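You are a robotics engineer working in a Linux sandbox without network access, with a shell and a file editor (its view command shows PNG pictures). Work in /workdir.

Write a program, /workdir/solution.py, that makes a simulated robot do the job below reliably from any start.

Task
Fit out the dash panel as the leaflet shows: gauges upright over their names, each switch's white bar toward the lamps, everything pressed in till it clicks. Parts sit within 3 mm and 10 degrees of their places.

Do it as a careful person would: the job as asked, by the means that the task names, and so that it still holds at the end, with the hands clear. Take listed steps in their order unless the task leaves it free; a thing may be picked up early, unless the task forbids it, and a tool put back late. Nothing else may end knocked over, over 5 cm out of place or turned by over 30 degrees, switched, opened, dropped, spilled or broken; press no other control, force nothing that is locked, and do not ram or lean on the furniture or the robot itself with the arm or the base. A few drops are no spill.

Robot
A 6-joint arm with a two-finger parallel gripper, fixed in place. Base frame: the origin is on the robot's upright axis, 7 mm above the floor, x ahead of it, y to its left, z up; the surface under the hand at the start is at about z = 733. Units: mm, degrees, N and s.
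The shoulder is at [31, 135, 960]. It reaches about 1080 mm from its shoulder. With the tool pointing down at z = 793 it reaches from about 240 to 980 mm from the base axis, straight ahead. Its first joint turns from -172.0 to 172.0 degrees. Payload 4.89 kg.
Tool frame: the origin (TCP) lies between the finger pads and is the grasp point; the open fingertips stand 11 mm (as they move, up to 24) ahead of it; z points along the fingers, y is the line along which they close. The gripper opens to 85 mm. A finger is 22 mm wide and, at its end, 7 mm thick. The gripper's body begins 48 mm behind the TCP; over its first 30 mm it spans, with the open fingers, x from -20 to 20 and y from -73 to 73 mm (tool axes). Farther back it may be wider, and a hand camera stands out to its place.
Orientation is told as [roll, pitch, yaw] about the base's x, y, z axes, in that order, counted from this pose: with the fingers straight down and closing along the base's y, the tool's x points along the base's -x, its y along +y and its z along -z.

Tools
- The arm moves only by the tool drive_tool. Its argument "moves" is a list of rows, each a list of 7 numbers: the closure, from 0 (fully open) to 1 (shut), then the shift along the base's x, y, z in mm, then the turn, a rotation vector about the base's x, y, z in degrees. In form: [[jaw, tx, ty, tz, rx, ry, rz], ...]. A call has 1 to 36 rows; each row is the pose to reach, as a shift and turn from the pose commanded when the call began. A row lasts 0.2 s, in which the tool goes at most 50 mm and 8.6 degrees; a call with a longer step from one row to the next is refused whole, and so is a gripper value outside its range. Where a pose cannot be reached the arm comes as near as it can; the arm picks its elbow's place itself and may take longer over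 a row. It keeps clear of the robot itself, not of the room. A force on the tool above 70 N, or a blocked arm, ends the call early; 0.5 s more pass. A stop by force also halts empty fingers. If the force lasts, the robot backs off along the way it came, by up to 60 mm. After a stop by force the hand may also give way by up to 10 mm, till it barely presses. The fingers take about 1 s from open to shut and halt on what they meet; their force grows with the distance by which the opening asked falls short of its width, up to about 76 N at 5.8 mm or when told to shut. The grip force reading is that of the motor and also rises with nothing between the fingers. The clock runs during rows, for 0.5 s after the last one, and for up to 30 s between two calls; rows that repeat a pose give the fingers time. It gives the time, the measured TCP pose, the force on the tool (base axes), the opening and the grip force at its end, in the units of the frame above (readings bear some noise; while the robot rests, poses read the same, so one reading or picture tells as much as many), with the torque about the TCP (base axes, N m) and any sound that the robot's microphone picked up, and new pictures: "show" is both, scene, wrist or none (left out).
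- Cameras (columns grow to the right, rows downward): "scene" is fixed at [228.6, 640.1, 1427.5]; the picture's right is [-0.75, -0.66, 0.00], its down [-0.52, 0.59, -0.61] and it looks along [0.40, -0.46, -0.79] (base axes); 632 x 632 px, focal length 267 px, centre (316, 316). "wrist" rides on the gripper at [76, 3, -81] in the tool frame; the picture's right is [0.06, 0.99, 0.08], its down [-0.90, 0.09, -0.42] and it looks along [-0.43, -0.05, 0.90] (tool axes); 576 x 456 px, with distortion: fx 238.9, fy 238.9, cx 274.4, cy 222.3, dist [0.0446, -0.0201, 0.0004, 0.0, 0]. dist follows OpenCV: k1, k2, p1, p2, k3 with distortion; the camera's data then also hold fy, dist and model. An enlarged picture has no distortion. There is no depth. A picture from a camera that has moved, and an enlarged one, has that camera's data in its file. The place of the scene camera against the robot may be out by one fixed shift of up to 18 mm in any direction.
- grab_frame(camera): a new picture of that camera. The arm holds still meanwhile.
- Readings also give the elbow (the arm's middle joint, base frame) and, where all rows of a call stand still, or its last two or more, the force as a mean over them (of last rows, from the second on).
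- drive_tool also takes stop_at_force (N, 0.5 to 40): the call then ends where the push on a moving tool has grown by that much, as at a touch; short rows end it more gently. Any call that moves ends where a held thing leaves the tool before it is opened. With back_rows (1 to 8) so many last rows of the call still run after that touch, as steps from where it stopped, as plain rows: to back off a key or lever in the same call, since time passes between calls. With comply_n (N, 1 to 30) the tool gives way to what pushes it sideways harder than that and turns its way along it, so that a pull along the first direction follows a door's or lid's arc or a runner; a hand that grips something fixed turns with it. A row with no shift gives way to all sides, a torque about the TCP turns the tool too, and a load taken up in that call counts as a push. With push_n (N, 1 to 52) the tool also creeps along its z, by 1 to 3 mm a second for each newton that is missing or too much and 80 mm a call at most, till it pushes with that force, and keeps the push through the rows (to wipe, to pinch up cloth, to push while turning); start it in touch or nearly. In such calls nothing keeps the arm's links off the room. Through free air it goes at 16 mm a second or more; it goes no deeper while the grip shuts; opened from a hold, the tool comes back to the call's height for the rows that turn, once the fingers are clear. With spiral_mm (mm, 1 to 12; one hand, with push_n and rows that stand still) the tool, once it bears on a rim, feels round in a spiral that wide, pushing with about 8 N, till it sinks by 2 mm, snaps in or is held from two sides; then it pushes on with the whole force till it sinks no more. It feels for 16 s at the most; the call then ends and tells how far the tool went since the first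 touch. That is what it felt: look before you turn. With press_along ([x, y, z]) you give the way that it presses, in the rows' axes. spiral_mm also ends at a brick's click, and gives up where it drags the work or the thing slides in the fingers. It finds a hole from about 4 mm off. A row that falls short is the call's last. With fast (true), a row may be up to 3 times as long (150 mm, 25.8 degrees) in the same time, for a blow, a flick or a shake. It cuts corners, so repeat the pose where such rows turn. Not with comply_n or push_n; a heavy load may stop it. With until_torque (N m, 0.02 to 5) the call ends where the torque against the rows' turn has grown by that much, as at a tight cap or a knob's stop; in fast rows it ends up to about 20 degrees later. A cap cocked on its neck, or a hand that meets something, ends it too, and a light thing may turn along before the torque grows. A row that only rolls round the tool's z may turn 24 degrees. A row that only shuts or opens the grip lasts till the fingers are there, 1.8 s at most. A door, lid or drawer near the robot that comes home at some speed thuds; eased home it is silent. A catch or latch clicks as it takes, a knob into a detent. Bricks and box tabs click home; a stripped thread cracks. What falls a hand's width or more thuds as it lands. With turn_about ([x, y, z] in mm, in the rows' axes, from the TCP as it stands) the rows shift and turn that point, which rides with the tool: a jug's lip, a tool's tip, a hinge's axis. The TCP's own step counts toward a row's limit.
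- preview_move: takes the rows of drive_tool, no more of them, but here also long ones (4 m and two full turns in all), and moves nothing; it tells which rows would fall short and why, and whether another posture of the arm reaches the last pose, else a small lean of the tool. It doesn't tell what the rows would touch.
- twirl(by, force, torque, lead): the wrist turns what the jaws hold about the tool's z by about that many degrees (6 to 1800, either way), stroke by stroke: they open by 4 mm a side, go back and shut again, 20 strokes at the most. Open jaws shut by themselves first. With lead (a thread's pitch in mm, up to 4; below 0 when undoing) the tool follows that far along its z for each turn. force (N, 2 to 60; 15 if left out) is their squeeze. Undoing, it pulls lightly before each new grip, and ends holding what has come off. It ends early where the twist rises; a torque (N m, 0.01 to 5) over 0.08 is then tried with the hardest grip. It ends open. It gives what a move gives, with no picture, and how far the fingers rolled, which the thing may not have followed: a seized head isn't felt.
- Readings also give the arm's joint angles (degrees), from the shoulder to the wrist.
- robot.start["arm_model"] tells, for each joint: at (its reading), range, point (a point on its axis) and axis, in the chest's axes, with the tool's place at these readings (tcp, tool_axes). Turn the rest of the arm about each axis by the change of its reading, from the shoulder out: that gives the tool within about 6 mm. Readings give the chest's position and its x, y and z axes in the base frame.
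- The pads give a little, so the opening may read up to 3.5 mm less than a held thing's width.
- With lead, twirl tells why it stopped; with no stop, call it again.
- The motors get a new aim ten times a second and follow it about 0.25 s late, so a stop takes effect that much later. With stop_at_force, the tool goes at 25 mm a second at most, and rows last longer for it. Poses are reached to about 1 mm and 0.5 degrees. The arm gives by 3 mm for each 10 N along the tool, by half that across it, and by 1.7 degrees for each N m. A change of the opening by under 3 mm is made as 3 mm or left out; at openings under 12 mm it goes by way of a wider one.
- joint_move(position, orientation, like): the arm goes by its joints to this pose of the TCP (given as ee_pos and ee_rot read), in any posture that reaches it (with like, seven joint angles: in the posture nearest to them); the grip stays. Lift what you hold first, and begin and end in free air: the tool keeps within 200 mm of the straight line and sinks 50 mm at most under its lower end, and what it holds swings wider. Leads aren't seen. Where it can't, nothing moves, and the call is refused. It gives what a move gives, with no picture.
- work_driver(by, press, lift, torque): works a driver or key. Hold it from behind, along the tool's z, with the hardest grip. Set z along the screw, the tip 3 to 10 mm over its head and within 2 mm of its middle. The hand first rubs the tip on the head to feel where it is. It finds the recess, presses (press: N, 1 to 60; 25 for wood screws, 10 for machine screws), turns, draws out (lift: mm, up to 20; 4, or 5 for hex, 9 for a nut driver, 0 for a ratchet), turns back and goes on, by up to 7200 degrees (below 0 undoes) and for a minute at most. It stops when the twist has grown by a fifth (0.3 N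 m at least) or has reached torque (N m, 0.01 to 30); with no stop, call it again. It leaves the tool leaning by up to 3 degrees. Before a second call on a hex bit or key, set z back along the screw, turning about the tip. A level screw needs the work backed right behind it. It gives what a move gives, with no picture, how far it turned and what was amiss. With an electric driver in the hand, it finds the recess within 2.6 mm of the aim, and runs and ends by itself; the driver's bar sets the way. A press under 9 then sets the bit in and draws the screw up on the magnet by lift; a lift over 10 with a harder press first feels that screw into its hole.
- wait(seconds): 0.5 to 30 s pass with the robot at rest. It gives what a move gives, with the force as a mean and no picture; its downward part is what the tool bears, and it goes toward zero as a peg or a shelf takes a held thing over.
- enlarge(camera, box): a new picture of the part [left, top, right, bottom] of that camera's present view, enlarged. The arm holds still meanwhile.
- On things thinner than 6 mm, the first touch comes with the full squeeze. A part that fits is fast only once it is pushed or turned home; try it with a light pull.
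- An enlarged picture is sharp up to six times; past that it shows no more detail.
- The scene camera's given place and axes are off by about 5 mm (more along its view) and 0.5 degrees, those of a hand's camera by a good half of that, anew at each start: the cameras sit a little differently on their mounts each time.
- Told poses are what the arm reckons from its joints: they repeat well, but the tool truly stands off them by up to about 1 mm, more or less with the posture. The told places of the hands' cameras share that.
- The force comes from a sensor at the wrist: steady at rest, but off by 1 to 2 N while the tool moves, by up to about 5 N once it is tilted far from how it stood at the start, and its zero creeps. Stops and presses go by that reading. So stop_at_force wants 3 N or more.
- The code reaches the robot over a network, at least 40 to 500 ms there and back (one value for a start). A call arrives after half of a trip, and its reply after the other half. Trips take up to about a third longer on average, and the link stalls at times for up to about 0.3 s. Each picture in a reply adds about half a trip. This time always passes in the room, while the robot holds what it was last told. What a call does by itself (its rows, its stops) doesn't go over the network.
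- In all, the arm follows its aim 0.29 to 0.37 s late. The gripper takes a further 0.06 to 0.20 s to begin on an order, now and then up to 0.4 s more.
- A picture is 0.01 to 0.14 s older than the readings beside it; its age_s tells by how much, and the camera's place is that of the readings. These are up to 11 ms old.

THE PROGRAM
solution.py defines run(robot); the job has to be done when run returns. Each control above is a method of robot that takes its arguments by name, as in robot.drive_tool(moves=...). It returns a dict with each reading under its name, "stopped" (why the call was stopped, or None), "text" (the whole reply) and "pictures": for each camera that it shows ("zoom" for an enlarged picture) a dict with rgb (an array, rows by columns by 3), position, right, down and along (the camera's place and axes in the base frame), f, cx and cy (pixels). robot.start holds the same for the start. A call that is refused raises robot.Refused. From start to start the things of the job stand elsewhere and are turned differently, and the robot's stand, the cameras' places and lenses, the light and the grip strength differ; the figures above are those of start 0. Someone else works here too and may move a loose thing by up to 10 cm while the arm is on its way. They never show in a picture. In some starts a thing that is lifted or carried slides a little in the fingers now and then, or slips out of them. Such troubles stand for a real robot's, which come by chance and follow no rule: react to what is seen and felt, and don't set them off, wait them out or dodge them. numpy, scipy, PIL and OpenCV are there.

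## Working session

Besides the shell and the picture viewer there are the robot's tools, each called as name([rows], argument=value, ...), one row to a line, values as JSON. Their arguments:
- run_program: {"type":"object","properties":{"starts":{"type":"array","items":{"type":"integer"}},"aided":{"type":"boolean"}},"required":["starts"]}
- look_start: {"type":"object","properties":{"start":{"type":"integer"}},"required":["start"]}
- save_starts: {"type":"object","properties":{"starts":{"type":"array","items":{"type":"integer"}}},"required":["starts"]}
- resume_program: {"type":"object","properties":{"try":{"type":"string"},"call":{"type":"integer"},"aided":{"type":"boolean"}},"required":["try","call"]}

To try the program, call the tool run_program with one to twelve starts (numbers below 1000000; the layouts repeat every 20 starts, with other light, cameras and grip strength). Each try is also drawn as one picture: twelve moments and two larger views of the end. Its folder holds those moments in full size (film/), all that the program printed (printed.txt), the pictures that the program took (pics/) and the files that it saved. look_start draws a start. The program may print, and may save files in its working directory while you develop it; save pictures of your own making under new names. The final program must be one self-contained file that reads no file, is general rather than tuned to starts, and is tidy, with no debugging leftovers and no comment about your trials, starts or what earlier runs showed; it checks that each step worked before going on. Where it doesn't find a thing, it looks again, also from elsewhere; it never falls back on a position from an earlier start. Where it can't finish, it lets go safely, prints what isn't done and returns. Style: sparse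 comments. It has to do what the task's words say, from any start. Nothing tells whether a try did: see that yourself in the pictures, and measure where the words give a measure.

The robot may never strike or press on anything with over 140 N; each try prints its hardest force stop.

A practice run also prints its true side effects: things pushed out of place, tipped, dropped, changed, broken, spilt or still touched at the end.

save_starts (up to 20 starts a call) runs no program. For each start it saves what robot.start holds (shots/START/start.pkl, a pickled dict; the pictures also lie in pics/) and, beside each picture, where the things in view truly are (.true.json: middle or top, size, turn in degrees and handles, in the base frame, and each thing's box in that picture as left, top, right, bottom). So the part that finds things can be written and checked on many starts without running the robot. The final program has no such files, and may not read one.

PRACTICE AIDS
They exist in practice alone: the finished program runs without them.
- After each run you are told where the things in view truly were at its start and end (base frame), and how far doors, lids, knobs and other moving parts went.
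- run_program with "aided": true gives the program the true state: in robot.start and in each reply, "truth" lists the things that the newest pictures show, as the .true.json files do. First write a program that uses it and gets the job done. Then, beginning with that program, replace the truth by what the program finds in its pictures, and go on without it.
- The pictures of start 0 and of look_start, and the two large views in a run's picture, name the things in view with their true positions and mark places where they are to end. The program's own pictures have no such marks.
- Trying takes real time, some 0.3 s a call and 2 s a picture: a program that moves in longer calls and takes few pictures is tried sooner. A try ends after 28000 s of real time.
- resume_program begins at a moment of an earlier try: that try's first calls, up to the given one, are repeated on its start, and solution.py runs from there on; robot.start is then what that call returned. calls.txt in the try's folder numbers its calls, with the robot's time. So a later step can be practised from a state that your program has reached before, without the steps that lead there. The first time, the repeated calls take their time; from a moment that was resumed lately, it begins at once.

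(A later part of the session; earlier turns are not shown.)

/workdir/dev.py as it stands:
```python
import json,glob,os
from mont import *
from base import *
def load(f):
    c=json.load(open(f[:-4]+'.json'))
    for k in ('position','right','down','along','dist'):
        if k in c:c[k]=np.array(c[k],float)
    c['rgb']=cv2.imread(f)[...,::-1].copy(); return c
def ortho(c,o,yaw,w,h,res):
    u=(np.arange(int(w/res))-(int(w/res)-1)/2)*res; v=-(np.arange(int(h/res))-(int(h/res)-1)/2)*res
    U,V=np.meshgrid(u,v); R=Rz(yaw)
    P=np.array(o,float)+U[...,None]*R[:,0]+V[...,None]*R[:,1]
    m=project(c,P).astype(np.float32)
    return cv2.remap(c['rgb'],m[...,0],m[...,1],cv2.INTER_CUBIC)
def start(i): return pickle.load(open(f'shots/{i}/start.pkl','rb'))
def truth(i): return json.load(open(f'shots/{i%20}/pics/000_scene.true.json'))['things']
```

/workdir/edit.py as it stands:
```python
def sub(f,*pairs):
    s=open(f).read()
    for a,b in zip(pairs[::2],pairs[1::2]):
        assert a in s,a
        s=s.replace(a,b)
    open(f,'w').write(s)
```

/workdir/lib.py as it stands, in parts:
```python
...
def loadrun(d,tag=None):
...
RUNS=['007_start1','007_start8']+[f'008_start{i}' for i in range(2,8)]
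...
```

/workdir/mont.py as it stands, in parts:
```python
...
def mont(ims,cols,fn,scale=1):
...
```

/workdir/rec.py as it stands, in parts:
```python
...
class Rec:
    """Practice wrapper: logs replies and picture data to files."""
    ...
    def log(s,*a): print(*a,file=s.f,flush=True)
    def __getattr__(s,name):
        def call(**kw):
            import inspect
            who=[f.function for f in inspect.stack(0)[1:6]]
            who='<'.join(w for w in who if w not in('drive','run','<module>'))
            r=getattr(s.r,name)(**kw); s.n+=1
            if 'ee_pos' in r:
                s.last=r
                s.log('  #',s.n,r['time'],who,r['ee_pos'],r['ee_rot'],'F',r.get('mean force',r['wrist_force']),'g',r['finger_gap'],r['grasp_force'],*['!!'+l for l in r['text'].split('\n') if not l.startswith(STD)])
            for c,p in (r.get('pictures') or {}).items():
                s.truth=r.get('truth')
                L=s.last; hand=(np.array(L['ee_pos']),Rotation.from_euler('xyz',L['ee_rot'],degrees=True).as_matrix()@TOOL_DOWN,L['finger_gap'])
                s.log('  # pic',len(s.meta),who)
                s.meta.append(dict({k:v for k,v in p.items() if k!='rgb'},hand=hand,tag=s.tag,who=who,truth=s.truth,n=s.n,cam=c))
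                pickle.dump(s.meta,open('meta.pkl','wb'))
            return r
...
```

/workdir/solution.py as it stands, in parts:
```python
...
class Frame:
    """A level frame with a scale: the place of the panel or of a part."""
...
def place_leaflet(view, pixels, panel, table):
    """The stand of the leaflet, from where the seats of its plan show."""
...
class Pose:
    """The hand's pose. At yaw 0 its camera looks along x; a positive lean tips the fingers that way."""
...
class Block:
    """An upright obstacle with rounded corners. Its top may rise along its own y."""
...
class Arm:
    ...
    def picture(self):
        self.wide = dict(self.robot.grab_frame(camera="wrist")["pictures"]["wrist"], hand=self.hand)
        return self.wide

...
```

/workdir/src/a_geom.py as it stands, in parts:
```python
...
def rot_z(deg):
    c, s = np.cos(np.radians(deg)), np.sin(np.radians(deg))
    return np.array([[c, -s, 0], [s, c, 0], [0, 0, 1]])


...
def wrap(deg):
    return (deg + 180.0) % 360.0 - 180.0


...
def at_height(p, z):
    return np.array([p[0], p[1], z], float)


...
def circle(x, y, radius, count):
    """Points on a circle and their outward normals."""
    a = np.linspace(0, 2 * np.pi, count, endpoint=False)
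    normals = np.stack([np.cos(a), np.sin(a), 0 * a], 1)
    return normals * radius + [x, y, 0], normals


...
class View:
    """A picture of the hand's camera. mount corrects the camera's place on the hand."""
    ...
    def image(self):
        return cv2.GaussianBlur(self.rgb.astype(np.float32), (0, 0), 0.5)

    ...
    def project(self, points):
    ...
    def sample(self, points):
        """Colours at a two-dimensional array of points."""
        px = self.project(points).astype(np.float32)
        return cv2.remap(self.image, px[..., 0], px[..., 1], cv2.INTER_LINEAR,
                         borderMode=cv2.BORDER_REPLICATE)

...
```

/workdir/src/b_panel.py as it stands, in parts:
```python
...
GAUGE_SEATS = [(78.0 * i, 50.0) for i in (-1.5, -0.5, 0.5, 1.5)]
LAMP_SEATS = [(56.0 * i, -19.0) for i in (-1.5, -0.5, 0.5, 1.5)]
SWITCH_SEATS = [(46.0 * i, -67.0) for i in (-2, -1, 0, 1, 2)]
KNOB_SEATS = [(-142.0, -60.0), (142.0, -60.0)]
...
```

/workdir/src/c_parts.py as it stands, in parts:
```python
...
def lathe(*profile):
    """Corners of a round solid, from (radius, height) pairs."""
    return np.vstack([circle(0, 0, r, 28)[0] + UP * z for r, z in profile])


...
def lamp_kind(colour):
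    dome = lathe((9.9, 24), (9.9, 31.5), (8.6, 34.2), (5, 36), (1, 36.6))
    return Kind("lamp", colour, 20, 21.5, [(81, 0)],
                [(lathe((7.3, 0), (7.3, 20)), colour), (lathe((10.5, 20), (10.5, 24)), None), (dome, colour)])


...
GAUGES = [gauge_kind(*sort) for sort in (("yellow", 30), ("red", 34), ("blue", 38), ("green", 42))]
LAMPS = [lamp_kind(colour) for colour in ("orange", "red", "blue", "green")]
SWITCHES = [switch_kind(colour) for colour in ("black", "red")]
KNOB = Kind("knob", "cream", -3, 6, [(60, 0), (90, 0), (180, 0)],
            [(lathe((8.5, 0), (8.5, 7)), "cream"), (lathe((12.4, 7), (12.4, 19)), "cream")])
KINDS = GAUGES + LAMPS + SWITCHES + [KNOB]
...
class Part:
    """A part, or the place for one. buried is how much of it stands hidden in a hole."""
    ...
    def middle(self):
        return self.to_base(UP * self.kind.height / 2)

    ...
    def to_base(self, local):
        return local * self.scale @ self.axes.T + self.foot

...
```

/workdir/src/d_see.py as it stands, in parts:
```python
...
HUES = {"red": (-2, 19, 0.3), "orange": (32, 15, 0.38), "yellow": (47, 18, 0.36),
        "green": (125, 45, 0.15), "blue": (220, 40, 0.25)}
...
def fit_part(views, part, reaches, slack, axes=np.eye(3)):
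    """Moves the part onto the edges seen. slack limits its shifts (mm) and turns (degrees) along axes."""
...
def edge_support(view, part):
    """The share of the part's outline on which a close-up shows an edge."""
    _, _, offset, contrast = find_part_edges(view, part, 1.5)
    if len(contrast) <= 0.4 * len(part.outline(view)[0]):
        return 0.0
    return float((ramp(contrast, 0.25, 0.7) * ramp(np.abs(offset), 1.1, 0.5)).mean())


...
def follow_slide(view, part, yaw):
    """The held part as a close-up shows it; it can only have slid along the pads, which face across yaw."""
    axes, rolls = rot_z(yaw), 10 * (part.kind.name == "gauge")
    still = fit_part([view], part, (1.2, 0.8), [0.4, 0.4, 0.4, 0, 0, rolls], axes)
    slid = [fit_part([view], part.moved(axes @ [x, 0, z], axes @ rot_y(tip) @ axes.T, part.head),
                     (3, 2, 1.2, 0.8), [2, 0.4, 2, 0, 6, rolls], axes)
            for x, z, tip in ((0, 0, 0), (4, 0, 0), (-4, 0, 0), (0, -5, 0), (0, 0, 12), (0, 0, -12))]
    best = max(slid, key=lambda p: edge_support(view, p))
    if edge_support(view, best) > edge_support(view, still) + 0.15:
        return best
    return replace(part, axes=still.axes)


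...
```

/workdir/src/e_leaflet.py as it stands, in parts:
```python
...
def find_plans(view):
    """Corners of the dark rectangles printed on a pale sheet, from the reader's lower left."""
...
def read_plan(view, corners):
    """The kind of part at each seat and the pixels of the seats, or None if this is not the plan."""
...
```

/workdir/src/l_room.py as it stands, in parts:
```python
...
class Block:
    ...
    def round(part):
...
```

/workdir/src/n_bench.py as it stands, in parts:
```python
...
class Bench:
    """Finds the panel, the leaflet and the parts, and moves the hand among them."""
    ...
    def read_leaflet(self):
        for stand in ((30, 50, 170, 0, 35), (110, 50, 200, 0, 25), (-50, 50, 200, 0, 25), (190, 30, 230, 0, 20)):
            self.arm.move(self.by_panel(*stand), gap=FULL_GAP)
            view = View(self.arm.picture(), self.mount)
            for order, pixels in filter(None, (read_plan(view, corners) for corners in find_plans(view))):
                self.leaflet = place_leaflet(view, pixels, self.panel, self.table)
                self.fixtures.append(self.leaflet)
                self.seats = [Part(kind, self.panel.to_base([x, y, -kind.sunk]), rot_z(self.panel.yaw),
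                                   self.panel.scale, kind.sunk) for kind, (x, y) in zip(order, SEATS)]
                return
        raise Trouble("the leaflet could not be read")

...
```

View /workdir/v/a.png

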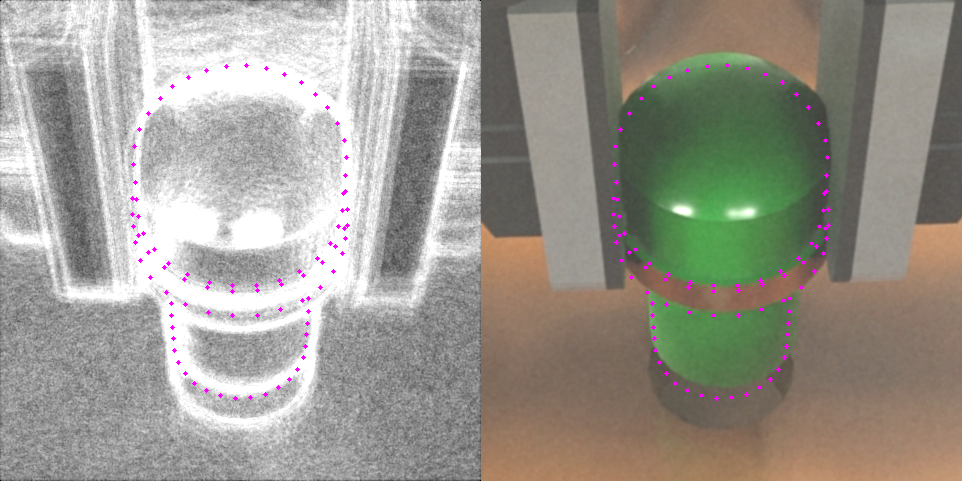

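```bash
cd /workdir && python - <<'EOF'
from edit import sub
sub('src/c_parts.py','lathe((7.3, 0), (7.3, 20))','lathe((7.5, 0), (7.5, 20))')
sub('src/d_see.py','''    slid = [fit_part(''','''    support = edge_support(view, still)
    slid = [fit_part(''','''(0, 0, 12), (0, 0, -12))]
    best = max(slid, key=lambda p: edge_support(view, p))
    if edge_support(view, best) > edge_support(view, still) + 0.15:
        return best
    return replace(part, axes=still.axes)
''','''(0, 0, 12), (0, 0, -12))]
    best = max(slid, key=lambda p: edge_support(view, p))
    return best if edge_support(view, best) > 1.3 * support + 0.05 else replace(part, axes=still.axes)
''')
EOF
cat > hook.py <<'EOF'

import time as _time, traceback as _tb
_run=run
_COL={'fuel':'yellow','oil':'green','water':'blue','volts':'red'}
def _fmt(x,R):
    if isinstance(x,Part):
        s=f'<{x.kind} {x.middle.round(1)} y{x.yaw:.0f} t{x.tilt:.0f} s{x.score:.2f}'
        T=[t for t in R.truth or [] if t['name'].split()[-1]==x.kind.name and _COL.get(t['name'].split()[0],t['name'].split()[0])==x.kind.colour]
        if T:
            t=min(T,key=lambda t:np.linalg.norm(t['centre']-x.middle)); s+=f" | err {(x.middle-t['centre']).round(1)} y{t['yaw']:.0f} t{t['tilt']}"
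        return s+'>'
    if isinstance(x,Pose): return f'Pose({x.tcp.round(1)} y{x.yaw:.0f} l{x.lean:.0f})'
    if isinstance(x,(list,tuple)): return '['+', '.join(_fmt(v,R) for v in x if isinstance(v,(Part,Pose,float,bool)))+']'
    if isinstance(x,float): return f'{x:.2f}'
    return str(x) if isinstance(x,(Kind,bool,int,np.bool_,type(None))) else ''
def _hook(R):
    depth=[0]
    def wrapf(owner,name,enter=False,top=False):
        f=owner[name] if isinstance(owner,dict) else getattr(owner,name)
        def g(*a,**k):
            if enter: R.log('>',name,*[_fmt(x,R).split(' | ')[0] for x in a]); R.tag=name+' '+' '.join(str(getattr(x,'kind',x)) for x in a if isinstance(x,(Part,Kind)))
            leaf=isinstance(owner,dict); depth[0]+=leaf
            try: r=f(*a,**k)
            finally: depth[0]-=leaf
            if not enter and not(top and depth[0]): R.log('=',name,*[_fmt(x,R) for x in a if not isinstance(x,list)],'->',_fmt(r,R))
            if name=='survey':
                b=a[0]; pickle.dump((b.panel.origin,b.panel.yaw,b.panel.scale,b.mount),open('cal.pkl','wb')); R.log('CAL',b.panel,b.mount,len(b.loose),[str(s.kind)[0] for s in b.seats],_fmt(b.loose,R))
            return r
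        if isinstance(owner,dict): owner[name]=g
        else: setattr(owner,name,g)
    G=_run.__globals__
    for n in ('identify','choose_grip','follow_slide'): wrapf(G,n)
    for n in ('judge','edge_support'): wrapf(G,n,top=True)
    for n in ('look_round','inspect'): wrapf(Bench,n)
    wrapf(Bench,'survey',True); wrapf(Bench,'find',True); wrapf(Bench,'read_leaflet',True)
    for n in ('pick','insert','press_top','set_down','check','withdraw'): wrapf(Job,n,True)
    wrapf(Job,'free_place'); wrapf(Job,'pick')
    fit=Bench.find
    def find(b,kind):
        def enc(p): return (str(p.kind),p.foot,p.axes,p.scale,p.buried,p.score)
        j=R.job
        R.states[R.n]=dict(panel=vars(b.panel),mount=b.mount,fixtures=[vars(f) for f in b.fixtures],seats=[enc(s) for s in b.seats],filled=[s in b.filled for s in b.seats],clicked=[s in j.clicked for s in b.seats],loose=[enc(p) for p in b.loose],ground=b.ground,clicks=b.arm.clicks,jaw=b.arm.jaw)
        pickle.dump(R.states,open('states.pkl','wb')); R.log('STATE',R.n)
        return fit(b,kind)
    Bench.find=find
    init=Job.__init__
    def ji(j,r): init(j,r); R.job=j
    Job.__init__=ji; R.states={}
def _restore(j,s):
    KN={str(k):k for k in KINDS}; b=j.bench
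    dec=lambda e:Part(KN[e[0]],*e[1:])
    b.panel=Frame(**s['panel']); b.mount=s['mount']; b.fixtures=[Block(**f) for f in s['fixtures']]; b.leaflet=b.fixtures[2]
    b.seats=[dec(e) for e in s['seats']]; b.filled={x for x,f in zip(b.seats,s['filled']) if f}; j.clicked={x for x,f in zip(b.seats,s['clicked']) if f}
    b.loose=[dec(e) for e in s['loose']]; b.ground=s['ground']; j.arm.clicks=s['clicks']; j.arm.jaw=s['jaw']; j.arm.picture()
def run(robot):
    R=Rec(robot); _hook(R); t=_time.process_time(); _run(R); R.log('CPU',_time.process_time()-t)
EOF
sed -i "s/if w not in('drive','run','<module>')/if w not in('drive','run','<module>','g','_run_code','do','fit')/" rec.py
cat > mk.sh <<'EOF'
#!/bin/bash
# mk.sh [final | extra files]
cd /workdir
if [ "$1" = final ]; then cat src/[a-z]_*.py > solution.py; else cat src/[a-z]_*.py rec.py hook.py "$@" > solution.py; fi
python -m pyflakes solution.py 2>/dev/null; python -c "import runpy;runpy.run_path('solution.py')"; wc -l solution.py
EOF
chmod +x mk.sh; echo >> rec.py; ./mk.sh
```

```text
1554 solution.py
```

run_program(starts=[0], aided=true)

```text
start 0: the program ran to its end; ended at 49 s after 24 calls; force stops 0; side effects: none; picture: runs/012_start0/film.png
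truly, at the start (base frame, mm): fuel gauge middle [731.0, 651.0, 753.0], turned -59.0 degrees; oil gauge middle [730.0, 525.0, 758.0], turned -132.0 degrees; water gauge middle [653.0, 495.0, 756.0], turned -83.0 degrees; volts gauge middle [644.0, 635.0, 755.0], turned -104.0 degrees; green warning lamp middle [934.0, -80.0, 758.0], turned 153.0 degrees; red warning lamp middle [838.0, 33.0, 758.0], turned -36.0 degrees; blue warning lamp middle [870.0, -5.0, 758.0], turned 79.0 degrees; orange warning lamp middle [902.0, -42.0, 758.0], turned -100.0 degrees; black rocker switch middle [708.0, -8.0, 749.0], turned -77.0 degrees; black rocker switch middle [700.0, -93.0, 749.0], turned -96.0 degrees; red rocker switch middle [621.0, -151.0, 749.0], turned -76.0 degrees; black rocker switch middle [658.0, -21.0, 749.0], turned -95.0 degrees; black rocker switch middle [568.0, 19.0, 749.0], turned -64.0 degrees; cream knob middle [590.0, 489.0, 743.0], turned -39.0 degrees; cream knob middle [522.0, 640.0, 743.0], turned -75.0 degrees
truly, at the end (base frame, mm): fuel gauge middle [731.0, 651.0, 753.0], turned -59.0 degrees; oil gauge middle [730.0, 525.0, 758.0], turned -132.0 degrees; water gauge middle [653.0, 495.0, 756.0], turned -83.0 degrees; volts gauge middle [644.0, 635.0, 755.0], turned -104.0 degrees; green warning lamp middle [934.0, -80.0, 758.0], turned 153.0 degrees; red warning lamp middle [838.0, 33.0, 758.0], turned -36.0 degrees; blue warning lamp middle [870.0, -5.0, 758.0], turned 79.0 degrees; orange warning lamp middle [902.0, -42.0, 758.0], turned -100.0 degrees; black rocker switch middle [708.0, -8.0, 749.0], turned -77.0 degrees; black rocker switch middle [700.0, -93.0, 749.0], turned -96.0 degrees; red rocker switch middle [621.0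, -151.0, 749.0], turned -76.0 degrees; black rocker switch middle [658.0, -21.0, 749.0], turned -95.0 degrees; black rocker switch middle [568.0, 19.0, 749.0], turned -64.0 degrees; cream knob middle [590.0, 489.0, 743.0], turned -39.0 degrees; cream knob middle [522.0, 640.0, 743.0], turned -75.0 degrees; lamp block middle [886.0, -23.0, 742.0], turned -49.0 degrees
Not done: the leaflet could not be read.
```

```bash
cd /workdir && cat > t3.py <<'EOF'
from lib import *
M,_,_=loadrun('012_start0','leaf')
for m in M:
    v=View(m); C=list(find_plans(v)); print(len(C),[read_plan(v,c) is not None for c in C])
mont([m['rgb'][::-1,::-1] for m in M],4,'v/a.png',.85)
EOF
python t3.py
```

```text
0 []
1 [False]
0 []
2 [False, False]
```

View /workdir/v/a.png

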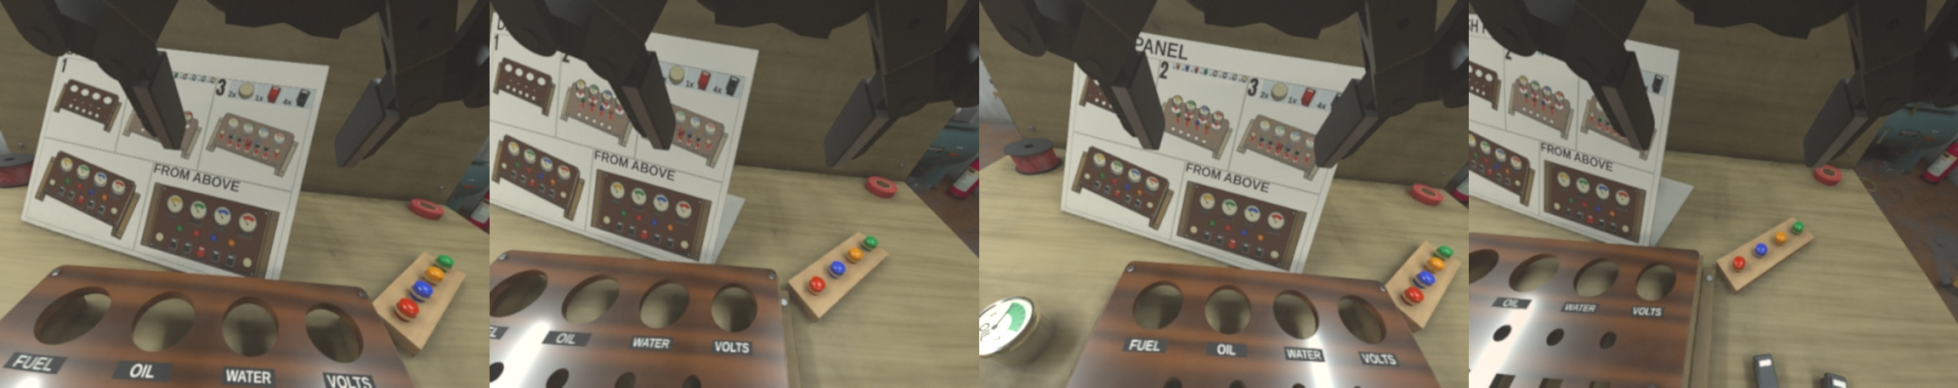

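```bash
cd /workdir && cat > src/e_leaflet.py <<'EOF'
# ---------------------------------------------------------------- the leaflet

PLAN_DISCS = np.float32(GAUGE_SEATS + KNOB_SEATS)
# The plan's scale and its place from the middle of the sheet's foot, in widths of the sheet.
PLAN_SCALE, PLAN_MIDDLE = 0.001097, (0.24, 0.163)
SHEET_SLOPE = np.radians(61)


def on_sheet(plan_points):
    across, up = np.moveaxis(np.asarray(plan_points) * PLAN_SCALE + PLAN_MIDDLE, -1, 0)
    return np.stack([across, up * np.cos(SHEET_SLOPE), up * np.sin(SHEET_SLOPE)], -1)


def disc_patterns(view):
    """The pixels of each set of pale discs that lie like the four dials and the two knobs."""
    value = view.image.max(2)
    pattern = PLAN_DISCS @ [1, -1j]
    pattern = (pattern - pattern[0]) / (pattern[3] - pattern[0])
    for level in range(80, 200, 12):
        blobs, _ = cv2.findContours((value > level).astype(np.uint8), cv2.RETR_LIST, cv2.CHAIN_APPROX_NONE)
        moments = [cv2.moments(cv2.convexHull(blob)) for blob in blobs if cv2.contourArea(blob, True) < -10]
        centres = np.array([(m["m10"] + 1j * m["m01"]) / m["m00"] for m in moments])
        radii = np.sqrt([m["m00"] / np.pi for m in moments])
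        for a, b in itertools.permutations(np.flatnonzero(radii > 4), 2):
            span = centres[b] - centres[a]
            if 6.5 * max(radii[[a, b]]) < abs(span) < 14 * min(radii[[a, b]]):
                misses = np.abs(centres[a] + span * pattern[:, None] - centres)
                if misses.min(1).max() < 0.17 * abs(span):
                    found = centres[misses.argmin(1)]
                    yield np.column_stack([found.real, found.imag])


def find_sheet(view, panel, table):
    """The frame of the leaflet: at the middle of its foot, and scaled by its width."""
    def sheet(x):
        return Frame(at_height(x, table), x[2], x[3])

    def misfit(x, pixels):
        return (view.project(sheet(x).to_base(on_sheet(PLAN_DISCS))) - pixels).ravel()

    guess = np.r_[panel.to_base([0, 170, 0])[:2], panel.yaw, 420]
    fits = [least_squares(misfit, guess, args=(pixels,)) for pixels in disc_patterns(view)]
    fits = [fit for fit in fits if np.abs(fit.fun).max() < 1.5 and 300 < fit.x[3] < 560]
    return sheet(min(fits, key=lambda fit: fit.cost).x) if fits else None


def read_plan(view, sheet):
    """The kind of part that the plan shows at each seat, or None if its colours are not clear."""
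    def colours(places, up):
        points = np.array(places, float)[:, None] + circle(0, up, 3, 12)[0][:, :2]
        return view.sample(sheet.to_base(on_sheet(points))).mean(1)

    def tints(places, up):
        paper = np.median(colours([(x, 110) for x in range(-180, 181, 30)], 0), 0)
        return cv2.cvtColor(colours(places, up)[None] / paper, cv2.COLOR_RGB2HSV)[0, :, :2].T

    order = []
    for kinds, (hue, saturation) in ((GAUGES, tints(GAUGE_SEATS, 14)), (LAMPS, tints(LAMP_SEATS, 0))):
        cost = np.abs(wrap(hue[:, None] - [HUES[kind.colour][0] for kind in kinds]))
        rows, columns = linear_sum_assignment(cost ** 2)
        if cost[rows, columns].max() > 40 or saturation.min() < 0.15:
            return None
        order += [kinds[i] for i in columns]
    return order + [SWITCHES[int(saturation > 0.3)] for saturation in tints(SWITCH_SEATS, -4)[1]] + [KNOB] * 2


EOF
python - <<'EOF'
from edit import sub
sub('src/n_bench.py','''            for order, pixels in filter(None, (read_plan(view, corners) for corners in find_plans(view))):
                self.leaflet = place_leaflet(view, pixels, self.panel, self.table)
''','''            sheet = find_sheet(view, self.panel, self.table)
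            order = sheet and read_plan(view, sheet)
            if order:
                slope = np.tan(SHEET_SLOPE)
                self.leaflet = Block(sheet.to_base([0, 0.23, 0.23 * slope]), sheet.yaw, sheet.scale + 10,
                                     0.46 * sheet.scale, slope=slope)
''')
EOF
cat > t3.py <<'EOF'
from lib import *
import lib
D=[]
for r in RUNS:
    M,panel,mount=loadrun(r,'leaf'); m=M[0]; v=View(m,mount); table=panel.origin[2]-66*panel.scale
    A=pickle.load(open(f'runs/{r}/meta.pkl','rb')); t=[t for a in A for t in a['truth'] or [] if t['name']=='leaflet'][0]
    t0=time.time(); s=find_sheet(v,panel,table); print(''.join(k.colour[0] for k in read_plan(v,s)),((s.to_base([0,.23,0])-t['centre'])@rot_z(t['yaw']))[:2],round(s.yaw-t['yaw'],1),round(s.scale-t['size'][0]),len(list(disc_patterns(v))),round(time.time()-t0,1))
M,_,_=loadrun('012_start0','leaf'); panel=Frame(np.array([735,230,797.8]),-90,.985)
for m in M:
    v=View(m); s=find_sheet(v,panel,732.8); print(s,s and ''.join(k.colour[0] for k in read_plan(v,s)))
EOF
python t3.py
```

```text
ygbrgrbobbrbbcc [0.5  0.86] -0.4 1 23 0.3
ygbrgrbobbrbbcc [0.07 0.54] -0.5 0 12 0.2
ygbrgrbobbrbbcc [ 0.87 -0.33] -0.2 1 16 0.2
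ygbrgrbobbrbbcc [-0.34 -0.34] -0.3 0 7 0.1
ygbrgrbobbrbbcc [-0.03  0.22] 0.2 1 13 0.2
ygbrgrbobbrbbcc [-0.98  0.76] -0.3 2 8 0.2
ygbrgrbobbrbbcc [ 0.44 -0.05] -0.4 0 13 0.2
ygbrgrbobbrbbcc [0.32 0.1 ] 0.7 1 13 0.2
Frame(origin=array([885.14, 414.23, 732.8 ]), yaw=np.float64(-101.34800883359068), scale=np.float64(453.50143738634097)) ygbrgrbobbrbbcc
Frame(origin=array([885.03, 415.45, 732.8 ]), yaw=np.float64(-101.31804696434004), scale=np.float64(453.5104373715654)) ygbrgrbobbrbbcc
Frame(origin=array([885.49, 413.25, 732.8 ]), yaw=np.float64(-101.37133208499984), scale=np.float64(451.2271766183062)) ygbrgrbobbrbbcc
Frame(origin=array([885.09, 416.78, 732.8 ]), yaw=np.float64(-101.24558793495675), scale=np.float64(454.21249925693763)) ygbrgrbobbrbbcc
```

```bash
cd /workdir && ./mk.sh && cat > sm.sh <<'EOF'
#!/bin/bash
# sm.sh RUN [pattern]
grep -E "${2:-^[=>]|!!}" /workdir/runs/$1/log.txt | sed -E 's/ +/ /g; s/\[ /[/g; s/; the commanded.*//; s/the force on the tool changed by as much as was asked/touch/' | cut -c1-${3:-200}
EOF
chmod +x sm.sh
```

```text
1549 solution.py
```

run_program(starts=[0], aided=true)

```text
start 0: the program ran to its end; ended at 758 s after 477 calls; force stops 0; side effects: dp switch2 on the floor; picture: runs/013_start0/film.png
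truly, at the start (base frame, mm): fuel gauge middle [731.0, 651.0, 753.0], turned -59.0 degrees; oil gauge middle [730.0, 525.0, 758.0], turned -132.0 degrees; water gauge middle [653.0, 495.0, 756.0], turned -83.0 degrees; volts gauge middle [644.0, 635.0, 755.0], turned -104.0 degrees; green warning lamp middle [934.0, -80.0, 758.0], turned 153.0 degrees; red warning lamp middle [838.0, 33.0, 758.0], turned -36.0 degrees; blue warning lamp middle [870.0, -5.0, 758.0], turned 79.0 degrees; orange warning lamp middle [902.0, -42.0, 758.0], turned -100.0 degrees; black rocker switch middle [708.0, -8.0, 749.0], turned -77.0 degrees; black rocker switch middle [700.0, -93.0, 749.0], turned -96.0 degrees; red rocker switch middle [621.0, -151.0, 749.0], turned -76.0 degrees; black rocker switch middle [658.0, -21.0, 749.0], turned -95.0 degrees; black rocker switch middle [568.0, 19.0, 749.0], turned -64.0 degrees; cream knob middle [590.0, 489.0, 743.0], turned -39.0 degrees; cream knob middle [522.0, 640.0, 743.0], turned -75.0 degrees
truly, at the end (base frame, mm): fuel gauge middle [764.0, 376.0, 788.0], turned -85.0 degrees; oil gauge middle [770.0, 299.0, 782.0], turned -86.0 degrees; water gauge middle [775.0, 223.0, 784.0], turned -88.0 degrees; volts gauge middle [781.0, 146.0, 786.0], turned -86.0 degrees; green warning lamp middle [699.0, 339.0, 796.0], turned -173.0 degrees; red warning lamp middle [703.0, 284.0, 796.0], turned -24.0 degrees; blue warning lamp middle [707.0, 229.0, 796.0], turned 93.0 degrees; orange warning lamp middle [711.0, 174.0, 796.0], turned -86.0 degrees; black rocker switch middle [661.0, 208.0, 796.0], turned -86.0 degrees; black rocker switch middle [654.0, 298.0, 796.0], turned -86.0 degrees; black rocker switch middle [664.0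, 162.0, 796.0], turned -86.0 degrees; black rocker switch middle [651.0, 343.0, 796.0], turned -86.0 degrees; cream knob middle [675.0, 114.0, 811.0], turned -65.0 degrees; cream knob middle [654.0, 393.0, 811.0], turned -101.0 degrees; leaflet middle [986.0, 392.0, 874.0], turned -101.0 degrees; lamp block middle [886.0, -23.0, 742.0], turned -49.0 degrees
Not done: the red switch for place 11 is not fitted.
```

```bash
cd /workdir && ls && wc -l src/*.py && cat sm.sh && cat mk.sh && ls runs/013_start0
```

```text
base.py
dev.py
edit.py
exp1.py
exp2.py
exp3.py
exp_common.py
fitmodel.py
hook.py
lib.py
mk.sh
mont.py
pics
rec.py
runs
shots
showfit.py
sm.sh
solution.py
src
start0
summ.py
t1.py
t2.py
t3.py
t4.py
v
  210 src/a_geom.py
   90 src/b_panel.py
  179 src/c_parts.py
  165 src/d_see.py
   66 src/e_leaflet.py
  181 src/l_room.py
   94 src/m_arm.py
  222 src/n_bench.py
  260 src/o_job.py
 1467 total
#!/bin/bash
# sm.sh RUN [pattern]
grep -E "${2:-^[=>]|!!}" /workdir/runs/$1/log.txt | sed -E 's/ +/ /g; s/\[ /[/g; s/; the commanded.*//; s/the force on the tool changed by as much as was asked/touch/' | cut -c1-${3:-200}
#!/bin/bash
# mk.sh [final | extra files]
cd /workdir
if [ "$1" = final ]; then cat src/[a-z]_*.py > solution.py; else cat src/[a-z]_*.py rec.py hook.py "$@" > solution.py; fi
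python -m pyflakes solution.py 2>/dev/null; python -c "import runpy;runpy.run_path('solution.py')"; wc -l solution.py
cal.pkl
calls.txt
film
film.png
log.txt
meta.pkl
pics
printed.txt
solution.py
states.pkl
```

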